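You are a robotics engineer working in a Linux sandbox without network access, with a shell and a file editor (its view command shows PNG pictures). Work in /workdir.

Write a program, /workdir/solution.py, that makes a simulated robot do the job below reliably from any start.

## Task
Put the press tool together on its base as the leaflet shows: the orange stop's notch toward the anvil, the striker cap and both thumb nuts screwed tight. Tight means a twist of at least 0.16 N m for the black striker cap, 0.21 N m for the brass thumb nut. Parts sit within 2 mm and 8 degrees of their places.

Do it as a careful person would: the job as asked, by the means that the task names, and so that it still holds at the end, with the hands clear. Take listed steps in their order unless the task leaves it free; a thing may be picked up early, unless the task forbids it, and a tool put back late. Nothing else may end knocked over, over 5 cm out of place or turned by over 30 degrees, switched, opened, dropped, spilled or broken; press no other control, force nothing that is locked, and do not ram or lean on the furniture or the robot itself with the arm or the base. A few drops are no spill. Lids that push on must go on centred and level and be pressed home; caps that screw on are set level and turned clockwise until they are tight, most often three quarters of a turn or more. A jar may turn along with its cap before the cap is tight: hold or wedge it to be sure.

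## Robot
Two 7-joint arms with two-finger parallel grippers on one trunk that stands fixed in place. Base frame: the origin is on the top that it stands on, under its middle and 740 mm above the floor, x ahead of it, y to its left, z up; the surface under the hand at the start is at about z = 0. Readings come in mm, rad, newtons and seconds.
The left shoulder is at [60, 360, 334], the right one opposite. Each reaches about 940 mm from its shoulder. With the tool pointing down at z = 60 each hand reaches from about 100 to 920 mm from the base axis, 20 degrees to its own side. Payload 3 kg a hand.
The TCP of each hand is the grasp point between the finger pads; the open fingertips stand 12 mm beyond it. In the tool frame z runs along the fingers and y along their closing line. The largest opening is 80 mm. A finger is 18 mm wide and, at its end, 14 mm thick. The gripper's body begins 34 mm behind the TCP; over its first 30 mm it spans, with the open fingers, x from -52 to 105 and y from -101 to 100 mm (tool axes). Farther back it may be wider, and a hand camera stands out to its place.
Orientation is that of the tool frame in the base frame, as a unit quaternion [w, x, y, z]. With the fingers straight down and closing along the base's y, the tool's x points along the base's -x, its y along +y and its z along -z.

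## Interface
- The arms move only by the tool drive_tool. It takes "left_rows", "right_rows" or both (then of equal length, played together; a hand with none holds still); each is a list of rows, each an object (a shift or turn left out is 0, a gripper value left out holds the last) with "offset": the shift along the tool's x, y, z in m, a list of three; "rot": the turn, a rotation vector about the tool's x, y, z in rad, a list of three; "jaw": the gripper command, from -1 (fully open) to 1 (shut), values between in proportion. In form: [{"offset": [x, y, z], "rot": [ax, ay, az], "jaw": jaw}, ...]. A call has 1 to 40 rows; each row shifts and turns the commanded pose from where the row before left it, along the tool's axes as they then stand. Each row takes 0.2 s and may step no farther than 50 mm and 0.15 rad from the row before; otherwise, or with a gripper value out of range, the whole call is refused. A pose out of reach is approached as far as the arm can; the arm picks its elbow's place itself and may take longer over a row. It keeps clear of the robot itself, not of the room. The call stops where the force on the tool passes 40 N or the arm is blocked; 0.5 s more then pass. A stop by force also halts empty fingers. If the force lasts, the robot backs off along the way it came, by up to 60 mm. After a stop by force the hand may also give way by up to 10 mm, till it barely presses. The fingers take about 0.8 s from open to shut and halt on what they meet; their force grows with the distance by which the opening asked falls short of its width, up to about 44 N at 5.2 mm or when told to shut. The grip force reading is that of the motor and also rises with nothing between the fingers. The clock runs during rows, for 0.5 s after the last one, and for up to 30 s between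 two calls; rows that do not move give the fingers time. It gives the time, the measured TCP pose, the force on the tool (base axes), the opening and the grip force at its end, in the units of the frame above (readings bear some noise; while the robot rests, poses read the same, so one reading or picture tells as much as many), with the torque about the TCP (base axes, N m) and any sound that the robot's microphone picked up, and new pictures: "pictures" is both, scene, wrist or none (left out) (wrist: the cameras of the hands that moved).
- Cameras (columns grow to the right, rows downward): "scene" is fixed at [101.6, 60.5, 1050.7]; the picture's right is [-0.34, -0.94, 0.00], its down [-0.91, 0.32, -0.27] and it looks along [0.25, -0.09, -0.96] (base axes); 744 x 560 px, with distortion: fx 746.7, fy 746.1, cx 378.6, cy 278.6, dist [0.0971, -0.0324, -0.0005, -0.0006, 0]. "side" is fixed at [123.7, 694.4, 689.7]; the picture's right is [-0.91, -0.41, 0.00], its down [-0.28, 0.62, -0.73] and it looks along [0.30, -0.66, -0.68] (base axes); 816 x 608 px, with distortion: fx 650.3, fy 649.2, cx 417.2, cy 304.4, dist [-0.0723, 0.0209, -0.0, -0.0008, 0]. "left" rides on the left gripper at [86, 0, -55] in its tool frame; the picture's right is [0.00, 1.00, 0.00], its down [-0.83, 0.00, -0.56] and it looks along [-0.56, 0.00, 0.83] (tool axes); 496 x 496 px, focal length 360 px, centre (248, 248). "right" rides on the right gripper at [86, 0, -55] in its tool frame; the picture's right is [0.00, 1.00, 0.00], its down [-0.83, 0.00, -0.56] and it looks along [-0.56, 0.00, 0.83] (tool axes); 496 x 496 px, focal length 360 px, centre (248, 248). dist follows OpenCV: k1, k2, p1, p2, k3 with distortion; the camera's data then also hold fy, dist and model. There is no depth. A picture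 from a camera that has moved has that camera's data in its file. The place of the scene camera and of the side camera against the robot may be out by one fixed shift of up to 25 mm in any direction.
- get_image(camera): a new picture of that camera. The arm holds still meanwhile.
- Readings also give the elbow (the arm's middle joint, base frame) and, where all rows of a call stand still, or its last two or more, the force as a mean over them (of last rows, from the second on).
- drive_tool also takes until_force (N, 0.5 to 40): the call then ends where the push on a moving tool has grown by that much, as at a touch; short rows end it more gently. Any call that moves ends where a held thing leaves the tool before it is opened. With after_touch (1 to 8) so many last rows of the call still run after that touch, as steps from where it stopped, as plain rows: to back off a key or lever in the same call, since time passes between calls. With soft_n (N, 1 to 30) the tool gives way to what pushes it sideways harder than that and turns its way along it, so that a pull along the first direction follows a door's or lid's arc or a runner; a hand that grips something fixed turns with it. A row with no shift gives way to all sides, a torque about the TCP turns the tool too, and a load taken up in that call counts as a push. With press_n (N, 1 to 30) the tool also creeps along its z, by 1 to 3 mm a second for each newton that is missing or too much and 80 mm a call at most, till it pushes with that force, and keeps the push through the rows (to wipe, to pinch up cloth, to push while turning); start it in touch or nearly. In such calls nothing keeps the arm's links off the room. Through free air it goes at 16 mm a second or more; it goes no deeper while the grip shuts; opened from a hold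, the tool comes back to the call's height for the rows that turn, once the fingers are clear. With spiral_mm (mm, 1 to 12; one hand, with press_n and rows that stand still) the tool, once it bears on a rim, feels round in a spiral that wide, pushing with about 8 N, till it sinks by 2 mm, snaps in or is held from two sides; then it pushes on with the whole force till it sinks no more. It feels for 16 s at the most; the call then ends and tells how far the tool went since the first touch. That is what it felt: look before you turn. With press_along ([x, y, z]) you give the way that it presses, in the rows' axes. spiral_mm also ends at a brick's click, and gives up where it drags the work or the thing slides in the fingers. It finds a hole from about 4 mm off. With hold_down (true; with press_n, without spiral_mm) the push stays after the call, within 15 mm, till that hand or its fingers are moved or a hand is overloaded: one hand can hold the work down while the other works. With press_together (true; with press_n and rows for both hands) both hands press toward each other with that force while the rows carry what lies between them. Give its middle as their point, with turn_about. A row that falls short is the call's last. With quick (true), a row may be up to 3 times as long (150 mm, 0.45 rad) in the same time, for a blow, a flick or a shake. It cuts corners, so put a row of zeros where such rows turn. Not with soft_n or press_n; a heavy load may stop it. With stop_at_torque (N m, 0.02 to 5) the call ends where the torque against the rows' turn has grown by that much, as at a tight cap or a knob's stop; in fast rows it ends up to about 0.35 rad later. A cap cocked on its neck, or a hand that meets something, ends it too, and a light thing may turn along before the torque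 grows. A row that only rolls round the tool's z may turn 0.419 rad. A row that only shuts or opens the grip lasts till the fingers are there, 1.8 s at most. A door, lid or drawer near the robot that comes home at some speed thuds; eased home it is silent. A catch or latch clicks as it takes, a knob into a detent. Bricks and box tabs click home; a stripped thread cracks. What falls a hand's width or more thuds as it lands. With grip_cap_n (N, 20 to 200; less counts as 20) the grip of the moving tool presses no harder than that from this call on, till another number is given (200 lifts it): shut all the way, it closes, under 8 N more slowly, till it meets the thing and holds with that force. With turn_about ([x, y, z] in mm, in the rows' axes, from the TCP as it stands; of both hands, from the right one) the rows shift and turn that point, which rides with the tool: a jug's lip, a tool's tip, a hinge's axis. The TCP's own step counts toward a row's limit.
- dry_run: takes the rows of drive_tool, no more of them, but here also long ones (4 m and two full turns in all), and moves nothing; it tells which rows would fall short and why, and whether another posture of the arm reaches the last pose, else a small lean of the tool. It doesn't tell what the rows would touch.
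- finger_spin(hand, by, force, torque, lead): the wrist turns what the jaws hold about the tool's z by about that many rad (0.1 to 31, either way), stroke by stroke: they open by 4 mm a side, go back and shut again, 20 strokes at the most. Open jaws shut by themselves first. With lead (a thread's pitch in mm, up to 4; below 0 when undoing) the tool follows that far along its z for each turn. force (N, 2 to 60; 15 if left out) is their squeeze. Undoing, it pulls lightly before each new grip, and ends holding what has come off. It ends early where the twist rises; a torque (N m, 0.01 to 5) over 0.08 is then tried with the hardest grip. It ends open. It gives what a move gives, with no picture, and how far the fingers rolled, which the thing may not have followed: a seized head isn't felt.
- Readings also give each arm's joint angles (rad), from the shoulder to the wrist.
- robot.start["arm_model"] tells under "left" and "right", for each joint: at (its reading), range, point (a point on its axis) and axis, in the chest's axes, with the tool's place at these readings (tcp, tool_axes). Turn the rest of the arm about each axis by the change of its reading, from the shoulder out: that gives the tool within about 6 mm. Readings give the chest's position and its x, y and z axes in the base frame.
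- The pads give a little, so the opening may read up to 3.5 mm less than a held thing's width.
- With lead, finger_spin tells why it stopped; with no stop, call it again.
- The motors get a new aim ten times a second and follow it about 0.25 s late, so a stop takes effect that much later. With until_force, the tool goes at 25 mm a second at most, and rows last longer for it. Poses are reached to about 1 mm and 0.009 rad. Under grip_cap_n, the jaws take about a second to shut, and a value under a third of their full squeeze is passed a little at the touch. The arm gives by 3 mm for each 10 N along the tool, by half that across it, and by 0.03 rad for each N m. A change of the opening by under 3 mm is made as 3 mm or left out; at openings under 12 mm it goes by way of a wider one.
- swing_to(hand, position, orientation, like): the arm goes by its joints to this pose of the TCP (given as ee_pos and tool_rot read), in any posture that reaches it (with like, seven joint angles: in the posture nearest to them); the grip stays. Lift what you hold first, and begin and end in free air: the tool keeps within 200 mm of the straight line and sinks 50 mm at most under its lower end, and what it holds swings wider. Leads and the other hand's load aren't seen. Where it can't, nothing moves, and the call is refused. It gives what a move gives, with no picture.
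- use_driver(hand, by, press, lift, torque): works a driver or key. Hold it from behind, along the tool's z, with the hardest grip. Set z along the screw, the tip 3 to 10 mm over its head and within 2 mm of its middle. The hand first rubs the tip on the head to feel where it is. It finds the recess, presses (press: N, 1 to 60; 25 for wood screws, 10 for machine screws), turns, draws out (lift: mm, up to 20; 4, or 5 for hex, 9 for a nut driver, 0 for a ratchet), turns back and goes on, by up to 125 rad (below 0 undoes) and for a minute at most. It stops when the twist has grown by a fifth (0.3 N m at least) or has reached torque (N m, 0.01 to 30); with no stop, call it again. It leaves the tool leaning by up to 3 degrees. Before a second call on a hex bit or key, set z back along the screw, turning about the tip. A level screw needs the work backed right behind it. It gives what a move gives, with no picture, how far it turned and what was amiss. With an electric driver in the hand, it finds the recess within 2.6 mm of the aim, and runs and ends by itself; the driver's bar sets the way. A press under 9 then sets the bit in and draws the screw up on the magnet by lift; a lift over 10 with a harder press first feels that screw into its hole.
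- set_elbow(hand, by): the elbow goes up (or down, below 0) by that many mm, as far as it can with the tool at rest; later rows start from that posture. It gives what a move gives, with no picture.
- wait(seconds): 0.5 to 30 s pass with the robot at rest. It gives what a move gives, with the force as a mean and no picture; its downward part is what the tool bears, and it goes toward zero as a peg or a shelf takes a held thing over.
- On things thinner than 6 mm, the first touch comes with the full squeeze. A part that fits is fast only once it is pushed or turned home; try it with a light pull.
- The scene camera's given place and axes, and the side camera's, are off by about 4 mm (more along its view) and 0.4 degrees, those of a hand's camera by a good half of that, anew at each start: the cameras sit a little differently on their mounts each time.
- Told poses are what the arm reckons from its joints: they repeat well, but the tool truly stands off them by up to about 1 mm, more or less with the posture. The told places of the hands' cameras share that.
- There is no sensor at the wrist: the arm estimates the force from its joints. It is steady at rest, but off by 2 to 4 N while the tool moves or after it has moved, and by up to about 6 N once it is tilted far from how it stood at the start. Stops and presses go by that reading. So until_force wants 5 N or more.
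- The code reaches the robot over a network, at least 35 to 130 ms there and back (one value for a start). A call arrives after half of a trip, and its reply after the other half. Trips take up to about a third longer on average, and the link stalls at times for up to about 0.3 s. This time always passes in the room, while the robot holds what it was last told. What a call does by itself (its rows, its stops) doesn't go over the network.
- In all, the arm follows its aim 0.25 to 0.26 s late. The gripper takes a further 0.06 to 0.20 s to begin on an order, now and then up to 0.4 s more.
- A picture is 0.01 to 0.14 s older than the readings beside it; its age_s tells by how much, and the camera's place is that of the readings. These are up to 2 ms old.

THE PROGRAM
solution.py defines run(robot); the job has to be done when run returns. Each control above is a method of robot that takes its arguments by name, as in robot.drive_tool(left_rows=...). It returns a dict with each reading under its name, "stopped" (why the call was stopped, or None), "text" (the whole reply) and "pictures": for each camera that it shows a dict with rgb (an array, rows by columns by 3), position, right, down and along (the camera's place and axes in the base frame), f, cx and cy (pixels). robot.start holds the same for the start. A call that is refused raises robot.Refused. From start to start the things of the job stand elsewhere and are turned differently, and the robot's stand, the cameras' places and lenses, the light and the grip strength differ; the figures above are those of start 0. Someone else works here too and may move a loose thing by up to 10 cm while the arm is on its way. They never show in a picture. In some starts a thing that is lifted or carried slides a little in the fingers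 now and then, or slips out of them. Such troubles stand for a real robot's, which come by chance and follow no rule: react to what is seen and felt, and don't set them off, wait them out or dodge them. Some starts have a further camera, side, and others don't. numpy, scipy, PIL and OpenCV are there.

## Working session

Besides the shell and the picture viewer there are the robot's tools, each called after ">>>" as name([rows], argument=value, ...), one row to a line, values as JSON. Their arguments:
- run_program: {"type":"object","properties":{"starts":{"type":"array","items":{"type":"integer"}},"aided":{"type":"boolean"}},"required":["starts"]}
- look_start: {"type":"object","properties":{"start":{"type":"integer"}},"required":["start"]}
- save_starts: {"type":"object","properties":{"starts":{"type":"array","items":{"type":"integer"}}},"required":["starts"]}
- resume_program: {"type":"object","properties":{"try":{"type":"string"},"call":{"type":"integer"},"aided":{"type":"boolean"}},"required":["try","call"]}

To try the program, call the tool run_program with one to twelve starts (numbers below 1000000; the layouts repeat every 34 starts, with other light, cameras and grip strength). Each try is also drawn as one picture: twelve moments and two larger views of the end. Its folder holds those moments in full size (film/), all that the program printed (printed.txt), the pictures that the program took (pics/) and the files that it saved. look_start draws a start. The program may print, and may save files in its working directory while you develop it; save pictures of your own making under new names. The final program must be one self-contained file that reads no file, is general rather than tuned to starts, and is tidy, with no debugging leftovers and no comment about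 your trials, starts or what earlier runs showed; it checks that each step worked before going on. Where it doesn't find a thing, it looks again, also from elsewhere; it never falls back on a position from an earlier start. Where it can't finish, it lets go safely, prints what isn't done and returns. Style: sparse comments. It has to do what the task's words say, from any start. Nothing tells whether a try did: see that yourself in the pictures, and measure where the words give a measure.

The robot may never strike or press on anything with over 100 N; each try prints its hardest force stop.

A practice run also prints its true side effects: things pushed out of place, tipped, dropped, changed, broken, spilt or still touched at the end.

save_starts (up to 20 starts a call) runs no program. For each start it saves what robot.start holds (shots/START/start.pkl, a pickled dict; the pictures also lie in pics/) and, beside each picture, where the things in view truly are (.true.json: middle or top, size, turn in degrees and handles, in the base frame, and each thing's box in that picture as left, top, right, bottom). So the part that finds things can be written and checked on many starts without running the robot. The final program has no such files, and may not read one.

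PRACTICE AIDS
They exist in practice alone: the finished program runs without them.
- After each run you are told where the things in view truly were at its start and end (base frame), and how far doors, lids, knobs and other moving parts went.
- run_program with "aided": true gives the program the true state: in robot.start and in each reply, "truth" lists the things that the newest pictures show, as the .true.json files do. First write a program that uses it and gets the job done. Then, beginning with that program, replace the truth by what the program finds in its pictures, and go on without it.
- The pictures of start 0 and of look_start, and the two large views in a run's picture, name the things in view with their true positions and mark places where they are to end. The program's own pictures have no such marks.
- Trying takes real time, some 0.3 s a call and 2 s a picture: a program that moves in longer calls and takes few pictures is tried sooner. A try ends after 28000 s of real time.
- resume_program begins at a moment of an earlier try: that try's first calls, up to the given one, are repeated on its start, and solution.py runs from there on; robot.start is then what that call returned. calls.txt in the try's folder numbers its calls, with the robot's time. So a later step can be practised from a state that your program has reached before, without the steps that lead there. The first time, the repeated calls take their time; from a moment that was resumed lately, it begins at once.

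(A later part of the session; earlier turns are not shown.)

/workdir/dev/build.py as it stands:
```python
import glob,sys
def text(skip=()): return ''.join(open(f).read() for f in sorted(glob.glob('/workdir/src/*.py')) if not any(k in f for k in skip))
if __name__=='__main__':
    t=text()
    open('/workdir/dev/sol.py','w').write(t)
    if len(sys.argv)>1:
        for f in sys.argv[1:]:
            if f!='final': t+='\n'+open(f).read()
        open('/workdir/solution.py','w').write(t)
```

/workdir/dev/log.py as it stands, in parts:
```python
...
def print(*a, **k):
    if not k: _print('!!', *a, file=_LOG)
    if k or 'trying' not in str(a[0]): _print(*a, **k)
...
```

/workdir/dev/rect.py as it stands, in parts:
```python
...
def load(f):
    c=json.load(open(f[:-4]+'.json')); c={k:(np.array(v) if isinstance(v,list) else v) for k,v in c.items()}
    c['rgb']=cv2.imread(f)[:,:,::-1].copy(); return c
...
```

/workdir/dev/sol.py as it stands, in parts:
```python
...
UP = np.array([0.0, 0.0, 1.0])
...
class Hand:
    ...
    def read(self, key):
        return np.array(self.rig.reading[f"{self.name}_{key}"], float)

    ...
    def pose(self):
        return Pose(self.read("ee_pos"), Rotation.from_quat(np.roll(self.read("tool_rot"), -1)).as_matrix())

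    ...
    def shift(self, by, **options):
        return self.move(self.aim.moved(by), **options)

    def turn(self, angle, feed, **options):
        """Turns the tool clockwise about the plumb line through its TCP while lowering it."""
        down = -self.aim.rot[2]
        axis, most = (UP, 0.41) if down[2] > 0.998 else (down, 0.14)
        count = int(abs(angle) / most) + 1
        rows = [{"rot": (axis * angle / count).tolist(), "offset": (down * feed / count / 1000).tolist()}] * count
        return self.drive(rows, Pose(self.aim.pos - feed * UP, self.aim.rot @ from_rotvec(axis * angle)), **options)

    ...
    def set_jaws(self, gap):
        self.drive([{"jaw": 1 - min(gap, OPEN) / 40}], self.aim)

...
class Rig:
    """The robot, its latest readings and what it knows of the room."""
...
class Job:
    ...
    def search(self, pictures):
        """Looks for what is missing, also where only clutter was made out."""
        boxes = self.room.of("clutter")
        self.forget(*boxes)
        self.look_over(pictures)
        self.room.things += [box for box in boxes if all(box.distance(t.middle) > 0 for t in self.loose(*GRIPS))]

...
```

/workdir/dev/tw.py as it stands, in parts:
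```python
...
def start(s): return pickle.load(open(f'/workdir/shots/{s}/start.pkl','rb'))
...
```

```bash
cd /workdir; for s in 90 ; do awk '/> tighten seat:cap/{f=1} f{print} /height_over/{if(f)exit}' runs/015_start$s/log.txt | cut -c1-150 | sed 's/the torque grew.*/TORQUE/' | head -70; done; grep -h -A12 "> tighten seat:cap" runs/015_*/log.txt | grep -B1 stop_at | grep -v stop_at | cut -c1-120
```

```text
> tighten seat:cap
  #308 t459.0 drive r [201.2 104.1 154.4] F [ 1.6  0.1 -0.1] Tz 0.08 gap 46.5 0.0   
  #309 t461.2 swing r [201.1 103.6 171.6] F [ 0.7 -1.4  0.3] Tz -0.01 gap 46.5 0.1   
  #310 pic right
< find_base -> True <base [201.6 103.8  60.8] tilt 0 s0.47 sh0.99 n145 t0.66 c0.14 err [ 0.6 -0.2 -0.2] true tilt 0> 0.2s
  #311 t462.7 drive r [201.5 103.7 143.8] F [ 0.3  0.2 -1.3] Tz -0.07 gap 46.5 0.2   
  #312 t464.0 drive r [201.8 103.6 125.7] F [ 1.4 -0.4 -0.2] Tz -0.1 gap 46.5 0.0 {'until_force': 12}  
  #313 t465.2 drive r [201.8 103.6 125.9] F [ 1.7 -0.2 -0.2] Tz -0.07 gap 36.9 42.5   
  #314 t466.3 drive r [201.8 103.7 125.8] F [-0.1  0.   1.1] Tz -0.01 gap 36.9 41.7 {'stop_at_torque': 0.25} TORQUE
  #315 t467.9 drive r [201.8 103.6 125.7] F [0.6 0.9 1. ] Tz -0.05 gap 45.9 0.0   
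  #316 t468.7 drive r [201.7 103.7 125.7] F [ 0.5  0.1 -0.8] Tz 0.0 gap 45.9 0.1   
  #317 t469.5 drive r [201.9 103.7 125.6] F [ 0.8  0.8 -0.5] Tz 0.08 gap 45.9 0.0   
  #318 t471.1 drive r [201.8 103.7 125.6] F [ 0.7  0.9 -0.5] Tz 0.08 gap 37.2 42.0   
  #319 t471.9 drive r [201.8 103.7 125.6] F [ 1.8  0.4 -0.5] Tz 0.05 gap 37.2 42.3   
  #320 t472.7 drive r [201.8 103.7 125.6] F [ 0.5  0.1 -1.3] Tz 0.06 gap 37.2 41.7   
  #321 t473.6 drive r [201.8 103.7 125.6] F [ 1.1 -0.1 -0.5] Tz 0.02 gap 37.2 42.0   
  #322 t474.4 drive r [201.8 103.7 125.6] F [-0.5 -0.6 -0.4] Tz -0.01 gap 37.2 41.6   
  #323 t475.2 drive r [201.8 103.7 125.6] F [ 0.7 -0.2 -0.7] Tz -0.05 gap 37.2 42.3   
  #324 t476.1 drive r [201.8 103.7 125.6] F [ 2.4 -0.4 -1.8] Tz 0.01 gap 37.2 41.7   
  #325 t476.9 drive r [201.8 103.7 125.6] F [ 0.6  0.8 -0.1] Tz 0.12 gap 37.2 41.8   
  #326 t477.7 drive r [201.8 103.7 125.6] F [-0.3 -0.1 -0.3] Tz 0.14 gap 37.2 41.5   
  #327 t478.6 drive r [201.8 103.7 125.6] F [ 1.4  0.1 -1.3] Tz 0.2 gap 37.2 41.8   
  #328 t479.4 drive r [201.9 103.7 125.6] F [ 0.  -0.3 -0.4] Tz 0.0 gap 37.2 41.9   
  #329 t480.3 drive r [201.9 103.7 125.5] F [ 0.4  0.6 -1.2] Tz -0.05 gap 37.2 41.8   
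  #330 t481.1 drive r [201.9 103.7 125.5] F [ 0.3  0.4 -1.2] Tz -0.15 gap 37.2 42.8   
  #331 t482.0 drive r [201.9 103.7 125.5] F [ 1.  -0.3 -0.5] Tz -0.14 gap 37.2 42.4   
  #332 t482.8 drive r [201.9 103.7 125.5] F [ 0.3 -1.  -0.2] Tz -0.08 gap 37.2 42.4   
< bears -> False 0.1s
  #333 t484.4 drive r [201.9 103.7 125.5] F [ 0.3 -1.  -0.3] Tz -0.09 gap 46.2 0.0   
  #334 t485.4 drive r [201.8 103.8 125.5] F [ 0.5  0.  -1.8] Tz 0.11 gap 46.2 0.0   
  #335 t487.1 drive r [201.7 103.8 125.4] F [ 0.4 -0.1 -1.5] Tz 0.11 gap 37.5 41.7   
  #336 t489.0 drive r [202.  103.6 124.9] F [ 0.5 -0.1 -2. ] Tz -0.09 gap 37.5 41.6 {'stop_at_torque': 0.25}  
  #337 t490.5 drive r [202.  103.6 124.9] F [ 0.4  0.5 -2.3] Tz -0.06 gap 46.5 0.0   
  #338 t492.3 drive r [201.7 103.7 124.6] F [-0.6 -0.2 -1.2] Tz 0.0 gap 46.5 0.0   
  #339 t493.9 drive r [201.7 103.6 124.6] F [-0.5 -0.2 -0.8] Tz 0.05 gap 37.5 41.9   
  #340 t496.1 drive r [201.6 103.7 123.9] F [ 1.  -0.3 -0.7] Tz 0.07 gap 37.5 42.1 {'stop_at_torque': 0.25}  
  #341 t497.7 drive r [201.6 103.7 123.9] F [ 0.8  0.  -0.8] Tz 0.09 gap 46.5 0.1   
  #342 t499.5 drive r [201.2 103.7 124. ] F [ 1.7 -1.1 -0.2] Tz 0.15 gap 46.5 0.1   
  #343 t501.3 drive r [201.5 103.8 124.2] F [ 0.5 -1.1 -0.7] Tz 0.16 gap 37.5 42.2   
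  #344 t503.2 drive r [201.6 103.6 123.6] F [ 0.6 -0.4 -0.3] Tz -0.02 gap 37.5 41.8 {'stop_at_torque': 0.25}  
  #345 t504.7 drive r [201.6 103.6 123.6] F [ 0.6  0.1 -0.4] Tz 0.02 gap 46.5 0.1   
  #346 t506.6 drive r [201.2 103.9 123.5] F [ 0.5  0.4 -0.9] Tz -0.02 gap 46.5 0.1   
  #347 t508.1 drive r [201.4 103.8 123.4] F [ 0.1  0.5 -0.8] Tz -0.04 gap 37.2 42.0   
  #348 t510.4 drive r [201.9 103.5 122.8] F [ 0.7  0.7 -0.8] Tz 0.06 gap 37.2 41.6 {'stop_at_torque': 0.25}  
  #349 t511.6 drive r [201.9 103.5 122.7] F [ 0.9  1.1 -0.8] Tz 0.09 gap 46.2 0.1   
  #350 t513.4 drive r [201.6 103.7 122.7] F [-0.8  1.1 -0.8] Tz 0.06 gap 46.2 0.2   
  #351 t515.0 drive r [201.5 103.7 122.6] F [-0.1  1.2 -0.7] Tz 0.04 gap 36.9 41.8   
  #352 t516.9 drive r [201.5 103.6 122.2] F [ 0.   0.7 -0.9] Tz -0.12 gap 36.9 41.2 {'stop_at_torque': 0.25}  
  #353 t518.0 drive r [201.6 103.6 122.2] F [ 0.5  0.9 -1. ] Tz -0.11 gap 45.9 0.1   
  #354 t519.8 drive r [201.4 103.8 122.1] F [ 0.9  0.7 -0.4] Tz -0.06 gap 45.9 0.0   
  #355 t521.5 drive r [201.3 103.9 122. ] F [ 0.6  0.7 -0.1] Tz -0.08 gap 36.6 42.2   
  #356 t523.8 drive r [201.8 103.6 121.5] F [-0.1 -0.5 -0.3] Tz 0.01 gap 36.6 41.7 {'stop_at_torque': 0.25}  
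  #357 t524.8 drive r [201.9 103.7 121.5] F [ 0.3  0.  -0.3] Tz 0.04 gap 45.6 0.2   
  #358 t526.6 drive r [201.9 103.6 121.6] F [-0.1  0.7 -1.6] Tz 0.02 gap 45.6 0.0   
  #359 t528.4 drive r [201.6 103.7 121.5] F [ 1.7  0.8 -1.5] Tz -0.02 gap 36.3 41.6   
  #360 t531.0 drive r [201.6 103.4 121.5] F [-1.   0.3 -1.8] Tz 0.06 gap 36.3 41.7 {'stop_at_torque': 0.25}  
  #361 t532.7 drive r [201.7 103.7 121.5] F [-0.4 -0.3 -1.9] Tz 0.02 gap 46.5 0.0   
  #362 t534.6 drive r [201.8 104.  121.7] F [ 0.5 -0.2  0.2] Tz 0.02 gap 46.5 0.0   
  #363 t536.3 drive r [201.7 104.  121.7] F [ 0.5 -0.2 -0.1] Tz 0.01 gap 36.0 41.4   
  #364 t537.8 drive r [202.1 104.1 121.5] F [ 0.7  0.6 -1.2] Tz 0.15 gap 36.0 42.2 {'stop_at_torque': 0.25} TORQUE
  #365 t538.8 drive r [202.1 104.1 121.4] F [ 0.   0.2 -2. ] Tz 0.1 gap 45.9 0.1   
  #366 t540.0 drive r [201.8 104.4 121.4] F [1.8 0.5 0. ] Tz -0.03 gap 45.9 0.1   
  #367 t540.9 drive r [201.7 104.4 121.3] F [ 1.1 -0.7  0.4] Tz 0.05 gap 45.9 0.1   
  #368 t542.4 drive r [201.7 104.4 121.3] F [ 1.  -1.   0.5] Tz 0.06 gap 36.3 42.1   
  #369 t543.2 drive r [201.6 104.5 121.3] F [-0.5 -0.6 -0.3] Tz 0.09 gap 36.0 40.5   
  #370 t544.1 drive r [201.6 104.5 121.4] F [ 0.3  0.5 -0.6] Tz 0.08 gap 35.7 39.9   
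  #371 t544.9 drive r [201.6 104.6 121.4] F [-0.8  0.7 -1. ] Tz 0.22 gap 35.4 38.9   
  #372 t545.7 drive r [201.6 104.6 121.4] F [-0.1  1.  -0.4] Tz 0.32 gap 35.4 38.0   
  #373 t546.6 drive r [201.6 104.6 121.5] F [ 1.4  0.5 -1.4] Tz 0.57 gap 35.4 38.5   
< bears -> True 0.0s
  #321 t537.0 drive r [340.2  58.4 126.4] F [0.1 0.6 2.1] Tz 0.15 gap 37.4 42.6   
--
  #325 t543.6 drive r [340.7  58.4 126.1] F [0.3 0.7 0.1] Tz 0.13 gap 37.1 41.6   
--
  #265 t406.8 drive r [209.3 119.5 126.3] F [-2.2  1.5  0.9] Tz 0.12 gap 36.7 33.1   
--
  #300 t456.1 drive r [241.3  -4.5 126.4] F [-0.4  0.2 -0.5] Tz 0.34 gap 37.6 28.8   
--
  #321 t468.7 drive l [ 384.3 -372.   126.5] F [-1.1 -0.5  0.6] Tz -0.14 gap 36.6 23.9   
--
  #313 t465.2 drive r [201.8 103.6 125.9] F [ 1.7 -0.2 -0.2] Tz -0.07 gap 36.9 42.5   
--
  #292 t414.7 drive l [342.8  88.5 126. ] F [-0.5 -0.4 -0.8] Tz -0.04 gap 37.5 24.9   
--
  #291 t420.6 drive r [169.5  65.  125.8] F [ 0.  -0.3 -0.3] Tz 0.11 gap 37.4 27.9   
```

```bash
cd /workdir; python3 - <<'E'
import glob,re
for f in sorted(glob.glob('runs/01[2-5]_*/log.txt')):
    L=open(f).read().split('\n')
    for i,l in enumerate(L):
        if l.startswith('> tighten'): kind=l.split(':')[1]
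        if l.startswith('< bears'):
            seq=[];j=i-1
            while 'stop_at' not in L[j]: seq.append(L[j]); j-=1
            seq=seq[::-1]; T=lambda s:float(re.search(r'Tz (\S+)',s)[1]); G=lambda s:re.search(r'gap (\S+) (\S+)',s).groups()
            print(f[5:16],kind,l.split()[3][0],'grip',G(seq[-1])[1],'stop',T(L[j]),'open',T(seq[0]),'|',[T(s) for s in seq[2:]],'after',T(L[i+1]),'drop %.2f'%(T(seq[-1])-T(L[i+1])))
E
```

```text
012_start3/ cap F grip 23.1 stop 0.36 open 0.35 | [0.33, 0.36, 0.35, 0.38, 0.31, 0.31, 0.24, 0.31, 0.26, 0.18, 0.09, 0.18, 0.17, 0.2, 0.19, 0.17] after 0.16 drop 0.01
012_start3/ cap F grip 23.0 stop 0.22 open 0.21 | [0.19, 0.18, 0.01, 0.04, 0.04, 0.05, 0.07, -0.1, -0.17, -0.09, 0.02, 0.03, 0.15, 0.3, 0.32, 0.26] after 0.25 drop 0.01
012_start3/ cap T grip 22.5 stop 0.05 open 0.19 | [0.16, 0.15, 0.44, 0.49] after 0.2 drop 0.29
012_start3/ nut F grip 23.3 stop -0.12 open -0.13 | [-0.06, -0.14, -0.03, -0.08, -0.04, 0.0, -0.14, -0.05, -0.16, -0.15, 0.11, -0.01, 0.11, 0.04, 0.16, 0.15] after -0.16 drop 0.31
012_start3/ nut T grip 23.1 stop 0.05 open -0.01 | [-0.07, 0.01, 0.07, -0.01, 0.07, 0.02, 0.11, -0.09, 0.14, -0.22, -0.07, -0.14, -0.18, -0.25, 0.05, 0.3] after -0.07 drop 0.37
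012_start9/ cap T grip 30.8 stop 0.13 open 0.06 | [0.13, 0.09, 0.46] after 0.14 drop 0.32
012_start9/ nut T grip 31.2 stop -0.3 open -0.15 | [-0.19, -0.01, 0.3] after -0.1 drop 0.40
012_start9/ nut T grip 31.2 stop -0.29 open 0.01 | [0.01, 0.18, 0.33, 0.55] after 0.01 drop 0.54
015_start75 cap T grip 41.9 stop 0.06 open 0.02 | [0.08, 0.03, 0.47] after 0.21 drop 0.26
015_start75 nut F grip 41.9 stop 0.21 open 0.24 | [0.06, -0.01, 0.09, -0.24, 0.12, -0.02, 0.25, -0.09, 0.04, 0.14, 0.1, -0.05, -0.01, 0.05, 0.13, -0.09] after 0.12 drop -0.21
015_start75 nut T grip 42.1 stop 0.07 open 0.03 | [0.11, 0.26, 0.26, 0.24, 0.49] after 0.22 drop 0.27
015_start75 nut F grip 41.7 stop -0.02 open -0.07 | [-0.12, -0.14, 0.23, 0.01, 0.06, 0.0, 0.12, -0.06, 0.01, -0.18, -0.01, 0.07, -0.03, 0.03, -0.09, 0.12] after 0.14 drop -0.02
015_start75 nut T grip 42.0 stop -0.2 open 0.02 | [0.07, -0.12, 0.4, 0.42, 0.41, 0.42, 0.41, 0.54] after -0.05 drop 0.59
015_start76 cap T grip 33.0 stop -0.03 open 0.04 | [-0.08, -0.05, 0.23, 0.26] after -0.02 drop 0.28
015_start76 nut F grip 33.1 stop -0.02 open 0.01 | [0.12, 0.08, -0.02, -0.07, 0.03, 0.05, -0.03, -0.07, 0.14, -0.12, 0.13, 0.01, 0.02, 0.0, 0.08, 0.02] after 0.0 drop 0.02
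015_start76 nut T grip 33.1 stop 0.0 open 0.1 | [0.03, -0.06, -0.01, -0.07, -0.22, 0.23, 0.57] after 0.11 drop 0.46
015_start76 nut F grip 33.2 stop -0.04 open -0.07 | [0.08, 0.07, 0.02, 0.16, 0.0, -0.07, -0.1, 0.02, 0.0, -0.04, -0.05, 0.07, -0.03, 0.12, 0.05, 0.08] after 0.05 drop 0.03
015_start76 nut T grip 33.0 stop -0.25 open -0.06 | [0.11, 0.26, 0.69] after 0.06 drop 0.63
015_start81 cap F grip 29.0 stop 0.23 open 0.19 | [0.0, 0.06, 0.18, 0.17, 0.04, 0.19, 0.11, 0.14, 0.05, -0.02, 0.0, -0.02, 0.22, 0.16, 0.06, 0.08] after 0.1 drop -0.02
015_start81 cap T grip 29.3 stop 0.31 open 0.32 | [0.19, 0.16, 0.18, 0.22, 0.18, 0.18, 0.23, 0.28, 0.38, 0.55] after 0.25 drop 0.30
015_start81 nut F grip 28.6 stop 0.34 open 0.33 | [0.2, 0.12, 0.26, 0.27, 0.13, 0.03, 0.07, 0.06, 0.15, 0.15, 0.13, 0.16, 0.04, 0.16, 0.16, 0.02] after 0.07 drop -0.05
015_start81 nut F grip 28.7 stop 0.28 open 0.3 | [0.13, 0.08, 0.14, 0.14, 0.04, 0.3, 0.29, 0.14, 0.13, -0.01, 0.06, 0.21, 0.05, 0.13, 0.16, 0.1] after -0.08 drop 0.18
015_start81 nut T grip 29.2 stop -0.12 open -0.05 | [-0.02, 0.03, 0.49] after 0.09 drop 0.40
015_start81 nut T grip 29.4 stop 0.0 open 0.02 | [0.04, 0.1, 0.2, 0.31, 0.37, 0.45] after -0.01 drop 0.46
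015_start82 cap T grip 24.3 stop -0.3 open -0.23 | [-0.14, -0.22, -0.02, 0.14, 0.15, 0.34] after -0.1 drop 0.44
015_start82 nut F grip 24.2 stop -0.11 open -0.14 | [-0.14, -0.12, 0.01, -0.06, -0.09, -0.18, -0.09, -0.27, -0.2, -0.2, -0.12, -0.1, -0.18, -0.2, -0.19, -0.23] after -0.23 drop 0.00
015_start82 nut F grip 24.1 stop -0.17 open -0.2 | [-0.27, -0.28, -0.34, -0.16, -0.27, -0.18, -0.04, -0.16, -0.28, -0.25, -0.29, -0.21, -0.24, -0.21, -0.21, -0.37] after -0.37 drop 0.00
015_start82 nut F grip 23.8 stop -0.13 open -0.17 | [-0.18, -0.18, -0.21, -0.22, -0.25, -0.31, -0.19, -0.2, -0.28, -0.24, -0.2, -0.19, -0.18, -0.16, 0.08, -0.09] after -0.1 drop 0.01
015_start82 nut T grip 23.8 stop -0.24 open -0.1 | [-0.06, 0.04, 0.17, 0.08, -0.07, -0.14, -0.33, -0.16, -0.34, -0.24, -0.16, 0.18, 0.38] after -0.23 drop 0.61
015_start82 nut F grip 23.5 stop 0.09 open 0.06 | [-0.09, -0.03, 0.06, 0.01, 0.08, -0.03, -0.2, -0.03, 0.0, 0.07, -0.12, 0.03, -0.01, -0.14, -0.13, -0.03] after -0.06 drop 0.03
015_start82 nut F grip 23.9 stop 0.0 open -0.03 | [-0.04, -0.05, 0.1, 0.11, -0.03, 0.14, 0.01, 0.14, 0.07, -0.01, 0.09, -0.06, 0.08, 0.08, 0.09, -0.02] after -0.07 drop 0.05
015_start82 nut F grip 24.0 stop 0.09 open 0.07 | [-0.05, -0.04, 0.19, 0.1, 0.05, 0.04, 0.06, 0.14, 0.14, 0.21, 0.08, 0.25, 0.11, 0.18, 0.08, 0.07] after -0.11 drop 0.18
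015_start82 nut T grip 23.7 stop -0.25 open -0.06 | [0.04, -0.07, 0.04, 0.05, -0.02, -0.23, -0.03, -0.3, 0.13, 0.57] after 0.0 drop 0.57
015_start90 cap F grip 42.4 stop -0.01 open -0.05 | [0.08, 0.08, 0.05, 0.06, 0.02, -0.01, -0.05, 0.01, 0.12, 0.14, 0.2, 0.0, -0.05, -0.15, -0.14, -0.08] after -0.09 drop 0.01
015_start90 cap T grip 38.5 stop 0.15 open 0.1 | [0.05, 0.06, 0.09, 0.08, 0.22, 0.32, 0.57] after 0.14 drop 0.43
015_start90 nut F grip 41.8 stop 0.08 open 0.05 | [0.03, 0.03, 0.0, -0.08, -0.07, -0.08, -0.02, -0.04, 0.08, 0.06, 0.18, 0.05, 0.09, 0.1, 0.05, 0.01] after 0.0 drop 0.01
015_start90 nut F grip 41.7 stop 0.02 open 0.0 | [0.06, 0.03, 0.06, 0.06, 0.04, 0.02, 0.07, 0.0, -0.03, 0.05, 0.06, 0.01, -0.03, 0.03, -0.01, 0.08] after 0.08 drop 0.00
015_start90 nut F grip 41.5 stop 0.08 open 0.06 | [0.02, -0.03, -0.07, -0.02, -0.03, 0.02, -0.04, 0.05, -0.04, 0.12, 0.06, 0.03, -0.04, 0.08, 0.08, 0.08] after 0.1 drop -0.02
015_start90 nut T grip 42.2 stop 0.22 open 0.08 | [-0.12, 0.08, 0.58] after -0.11 drop 0.69
015_start90 nut F grip 42.5 stop 0.12 open 0.08 | [0.09, 0.09, 0.16, 0.14, 0.17, 0.12, 0.06, 0.0, -0.01, 0.03, 0.17, 0.16, 0.22, 0.09, 0.21, 0.16] after 0.12 drop 0.04
015_start90 nut F grip 42.2 stop -0.05 open -0.08 | [-0.05, -0.07, -0.01, -0.02, 0.0, -0.08, 0.0, 0.03, 0.01, -0.01, 0.09, 0.03, 0.11, 0.04, 0.07, 0.03] after 0.01 drop 0.02
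015_start90 nut F grip 42.7 stop -0.02 open -0.06 | [0.0, -0.07, -0.1, -0.1, 0.0, -0.02, -0.04, 0.02, 0.02, 0.04, 0.04, -0.01, -0.04, 0.0, 0.05, 0.06] after 0.09 drop -0.03
015_start90 nut T grip 41.9 stop -0.09 open -0.03 | [0.0, 0.05, 0.24, 0.07, 0.0, -0.01, -0.06, -0.11, -0.11, 0.33, 0.4] after -0.22 drop 0.62
015_start91 cap T grip 24.7 stop 0.07 open 0.04 | [-0.13, -0.15, 0.05, 0.13, 0.2] after 0.16 drop 0.04
015_start91 nut F grip 25.1 stop 0.07 open 0.07 | [0.11, 0.06, 0.09, 0.06, 0.04, 0.25, 0.23, 0.07, 0.03, 0.01, 0.17, 0.01, -0.03, 0.02, 0.13, 0.02] after 0.04 drop -0.02
015_start91 nut F grip 24.4 stop 0.05 open 0.02 | [0.06, 0.04, -0.04, 0.09, 0.09, 0.09, -0.03, -0.01, 0.05, 0.12, 0.06, 0.05, 0.1, 0.1, 0.21, 0.11] after 0.13 drop -0.02
015_start91 nut T grip 25.6 stop 0.18 open -0.01 | [0.01, -0.1, 0.36, 0.23, 0.09, 0.17, 0.1, -0.02, 0.04, 0.11, 0.02, 0.0, -0.04, 0.35, 0.3, 0.42] after 0.05 drop 0.37
015_start91 nut T grip 25.1 stop -0.03 open -0.09 | [-0.02, -0.15, 0.04, 0.16, 0.13, -0.06, 0.02, 0.04, -0.17, -0.07, -0.19, -0.17, 0.22, 0.39] after -0.09 drop 0.48
015_start99 cap F grip 28.4 stop 0.05 open 0.02 | [0.0, -0.02, 0.02, 0.05, 0.02, -0.01, -0.01, -0.03, 0.09, 0.15, 0.1, 0.08, 0.08, 0.0, -0.09, 0.03] after 0.01 drop 0.02
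015_start99 cap T grip 23.9 stop -0.04 open -0.02 | [0.08, 0.06, 0.17, 0.14, -0.01, -0.03, -0.07, 0.12, 0.08, 0.23, 0.27, 0.58] after 0.07 drop 0.51
015_start99 nut F grip 28.3 stop 0.03 open 0.01 | [-0.04, -0.03, -0.01, 0.0, -0.09, 0.07, 0.07, 0.13, 0.01, 0.01, 0.06, 0.03, 0.01, -0.02, -0.01, 0.02] after 0.0 drop 0.02
015_start99 nut F grip 27.8 stop -0.06 open -0.08 | [-0.13, -0.11, -0.16, -0.12, -0.08, -0.06, -0.08, -0.03, 0.08, -0.13, 0.07, 0.02, -0.03, -0.04, 0.08, -0.09] after -0.1 drop 0.01
015_start99 nut T grip 28.1 stop 0.09 open 0.07 | [0.04, 0.08, 0.32, 0.19, 0.19, 0.18, 0.13, 0.26, 0.32, 0.63] after 0.07 drop 0.56
```

```bash
cd /workdir; grep -n -E " 546\.[5-7] " runs/015_start90/calls.txt; grep -B3 -A1 "bears -> True" runs/015_start90/log.txt | cut -c1-120 | tail -6; cat > dev/exp.py <<'E'

import pickle
np.set_printoptions(precision=2,suppress=True,linewidth=200)
def run(robot):
    S0=pickle.load(open('/workdir/shots/2/start.pkl','rb'))
    robot.start.setdefault('arm_model',S0['arm_model'])
    rig=Rig(robot); hand=min(rig.hands,key=lambda h:h.pose.pos[2]); print(hand.pose.pos,hand.gap)
    out=[]
    for k in range(22):
        st=hand.turn(0.04,0); out.append((float(hand.read('torque')[2]),hand.gap))
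        if st or 'crack' in rig.reading['text']: print(k,st,rig.reading['text'][-300:])
    print(out); hand.set_jaws(46); print(hand.read('torque')); hand.shift(80*UP)
E
python3 dev/build.py dev/exp.py; tail -12 runs/015_start90/calls.txt; tail -12 runs/015_start90/log.txt | cut -c1-130
```

```text
357:357 546.6 s drive_tool
--
  #777 t1040.6 drive r [141.1 103.5 121.8] F [ 1.3 -0.8 -0.3] Tz -0.11 gap 29.1 41.6   
  #778 t1041.5 drive r [141.1 103.6 121.8] F [ 1.5  0.6 -2. ] Tz 0.33 gap 29.1 42.0   
  #779 t1042.3 drive r [141.1 103.6 121.8] F [ 1.3  0.2 -0.6] Tz 0.4 gap 29.1 41.9   
< bears -> True 0.1s
  #780 t1043.3 drive r [141.2 103.6 121.7] F [ 0.   0.  -1.1] Tz -0.22 gap 40.2 0.0   
757 1037.3 s drive_tool
758 1038.1 s drive_tool
759 1039.0 s drive_tool
760 1039.8 s drive_tool
761 1040.6 s drive_tool
762 1041.5 s drive_tool
763 1042.3 s drive_tool
764 1043.3 s drive_tool
765 1044.4 s drive_tool
766 1044.5 s get_image
767 1046.2 s swing_to
768 1048.7 s swing_to
  #779 t1042.3 drive r [141.1 103.6 121.8] F [ 1.3  0.2 -0.6] Tz 0.4 gap 29.1 41.9   
< bears -> True 0.1s
  #780 t1043.3 drive r [141.2 103.6 121.7] F [ 0.   0.  -1.1] Tz -0.22 gap 40.2 0.0   
  #781 t1044.4 drive r [140.8 103.9 167.4] F [ 1.1  0.7 -1.1] Tz -0.01 gap 40.2 0.0   
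  #782 pic right
< find_base -> True <base [201.3 103.6  60.8] tilt 0 s0.31 sh0.95 n101 t0.80 c0.03 err [ 0.3 -0.4 -0.2] true tilt 0> 0.2s
< height_over_seat -> -0.18 <nut [141.3 103.4 111.8] tilt 0 s0.97 sh0.97 n54 t0.83 c0.25 err [ 0.3  0.4 -0.2] true tilt 0> <nut [1
> finish
  #783 t1046.2 swing r [140.2 104.4 219.6] F [ 1.1  0.4 -1.4] Tz -0.06 gap 40.2 0.0   
  #784 t1048.7 swing r [ 528.2 -360.5  626. ] F [ 0.2  0.7 -1. ] Tz 0.07 gap 40.2 0.1   
!! The press tool is together.
cpu 88.445663131
```

```bash
cd /workdir; grep -B1 "bears -> True" runs/015_start75/log.txt | cut -c1-120; grep -c REFUSED runs/015_start75/log.txt
```

```text
  #355 t590.3 drive r [340.2  59.7 120.9] F [ 1.9 -0.8 -0.8] Tz 0.47 gap 37.4 41.9   
< bears -> True 0.0s
--
  #469 t738.6 drive r [393.1  29.7 122. ] F [-2.8 -3.4  1.5] Tz 0.49 gap 31.2 42.1   
< bears -> True 0.0s
--
  #592 t898.7 drive r [287.1  86.7 121.2] F [-0.3  8.7 -0.3] Tz 0.54 gap 29.2 42.0   
< bears -> True 0.1s
0
```

>>> resume_program(try="015_start75", call=355, aided=true)

```text
start 75: the program ran to its end; ended at 610 s after 24 calls; force stops 0; side effects: none; picture: runs/021_start75/film.png
truly, at the start (base frame, mm): press tool base middle [341.0, 59.0, 61.0], turned 152.0 degrees; brass anvil middle [181.0, 76.0, 11.0], turned 139.0 degrees; steel dowel middle [358.0, -254.0, 23.0], turned -94.0 degrees; steel dowel middle [355.0, -294.0, 23.0], turned -94.0 degrees; orange back stop middle [220.0, -88.0, 6.0], turned 42.0 degrees; black stop collar middle [419.0, -113.0, 13.0], turned 21.0 degrees; blue die spring middle [90.0, -185.0, 16.0], turned 24.0 degrees; black stop collar middle [157.0, -19.0, 13.0], turned -174.0 degrees; blue die spring middle [447.0, -413.0, 16.0],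 turned 98.0 degrees; silver stripper plate middle [234.0, 315.0, 18.0], turned -92.0 degrees; red top plate middle [383.0, 294.0, 24.0], turned 70.0 degrees; steel punch middle [155.0, -266.0, 34.0], turned -75.0 degrees; black striker cap middle [540.0, -252.0, 16.0], turned 131.0 degrees; brass thumb nut middle [89.0, 55.0, 8.0], turned -8.0 degrees; brass thumb nut middle [340.0, -148.0, 8.0], turned -25.0 degrees; press tool leaflet middle [599.0, 55.0, 133.0], turned -99.0 degrees
truly, at the end (base frame, mm): press tool base middle [341.0, 59.0, 61.0], turned 152.0 degrees; brass anvil middle [340.0, 59.0, 25.0], turned 95.0 degrees; steel dowel middle [345.0, 16.0, 31.0], turned -148.0 degrees; steel dowel middle [303.0, 39.0, 31.0], turned -88.0 degrees; orange back stop middle [325.0, 29.0, 30.0], turned 152.0 degrees; black stop collar middle [394.0, 31.0, 37.0], turned 38.0 degrees; blue die spring middle [394.0, 30.0, 74.0], turned 101.0 degrees; black stop collar middle [288.0, 88.0, 37.0], turned 174.0 degrees; blue die spring middle [288.0, 87.0, 74.0], turned -170.0 degrees; silver stripper plate middle [341.0, 59.0, 54.0], turned -28.0 degrees; red top plate middle [340.0, 59.0, 100.0], turned -29.0 degrees; steel punch middle [341.0, 59.0, 86.0], turned -162.0 degrees; black striker cap middle [340.0, 59.0, 121.0], turned 178.0 degrees; brass thumb nut middle [89.0, 55.0, 8.0], turned -8.0 degrees; brass thumb nut middle [340.0, -148.0, 8.0], turned -25.0 degrees; press tool leaflet middle [599.0, 55.0, 133.0], turned -99.0 degrees
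[340.3  59.7 120.8] 37.4
[(0.54, 37.4), (0.26, 37.4), (0.16, 37.1), (0.33, 37.1), (0.2, 36.7), (0.1, 36.3), (0.17, 35.9), (0.46, 35.9), (0.38, 35.5), (0.68, 35.5), (0.74, 35.5), (1.07, 35.9), (0.91, 36.3), (0.89, 36.7), (0.77, 36.7), (0.72, 37.1), (0.6, 37.4), (0.68, 37.4), (0.6, 37.4), (0.51, 37.4), (0.45, 37.4), (0.3, 37.4)]
[0.16 0.08 0.04]
```

>>> resume_program(try="015_start75", call=469, aided=true)

```text
start 75: the program ran to its end; ended at 758 s after 24 calls; force stops 0; side effects: none; picture: runs/022_start75/film.png
truly, at the start (base frame, mm): press tool base middle [341.0, 59.0, 61.0], turned 152.0 degrees; brass anvil middle [181.0, 76.0, 11.0], turned 139.0 degrees; steel dowel middle [358.0, -254.0, 23.0], turned -94.0 degrees; steel dowel middle [355.0, -294.0, 23.0], turned -94.0 degrees; orange back stop middle [220.0, -88.0, 6.0], turned 42.0 degrees; black stop collar middle [419.0, -113.0, 13.0], turned 21.0 degrees; blue die spring middle [90.0, -185.0, 16.0], turned 24.0 degrees; black stop collar middle [157.0, -19.0, 13.0], turned -174.0 degrees; blue die spring middle [447.0, -413.0, 16.0], turned 98.0 degrees; silver stripper plate middle [234.0, 315.0, 18.0], turned -92.0 degrees; red top plate middle [383.0, 294.0, 24.0], turned 70.0 degrees; steel punch middle [155.0, -266.0, 34.0], turned -75.0 degrees; black striker cap middle [540.0, -252.0, 16.0], turned 131.0 degrees; brass thumb nut middle [89.0, 55.0, 8.0], turned -8.0 degrees; brass thumb nut middle [340.0, -148.0, 8.0], turned -25.0 degrees; press tool leaflet middle [599.0, 55.0, 133.0], turned -99.0 degrees
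truly, at the end (base frame, mm): press tool base middle [341.0, 58.0, 61.0], turned 151.0 degrees; brass anvil middle [340.0, 58.0, 25.0], turned 95.0 degrees; steel dowel middle [345.0, 15.0, 31.0], turned -149.0 degrees; steel dowel middle [303.0, 38.0, 31.0], turned -89.0 degrees; orange back stop middle [325.0, 28.0, 30.0], turned 152.0 degrees; black stop collar middle [394.0, 29.0, 37.0], turned 37.0 degrees; blue die spring middle [394.0, 29.0, 74.0], turned 100.0 degrees; black stop collar middle [289.0, 87.0, 37.0], turned 174.0 degrees; blue die spring middle [288.0, 87.0, 74.0], turned -170.0 degrees; silver stripper plate middle [341.0, 58.0, 54.0], turned -29.0 degrees; red top plate middle [341.0, 58.0, 100.0], turned -29.0 degrees; steel punch middle [341.0, 59.0, 85.0], turned -162.0 degrees; black striker cap middle [341.0, 58.0, 120.0], turned 177.0 degrees; brass thumb nut middle [89.0, 55.0, 8.0], turned -8.0 degrees; brass thumb nut middle [393.0, 29.0, 112.0], turned -16.0 degrees; press tool leaflet middle [599.0, 55.0, 133.0], turned -99.0 degrees
[393.2  29.6 121.8] 31.2
[(0.54, 31.2), (0.53, 31.2), (0.42, 31.2), (0.45, 31.2), (0.38, 31.2), (0.54, 31.2), (0.24, 31.2), (0.36, 31.2), (0.06, 30.8), (0.2, 30.8), (0.13, 30.4), (0.1, 30.0), (0.06, 29.6), (-0.2, 29.2), (0.25, 29.2), (0.61, 29.2), (0.73, 29.2), (0.68, 29.2), (0.75, 29.2), (1.0, 29.2), (0.92, 29.2), (0.77, 29.6)]
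[0.02 0.08 0.01]
```

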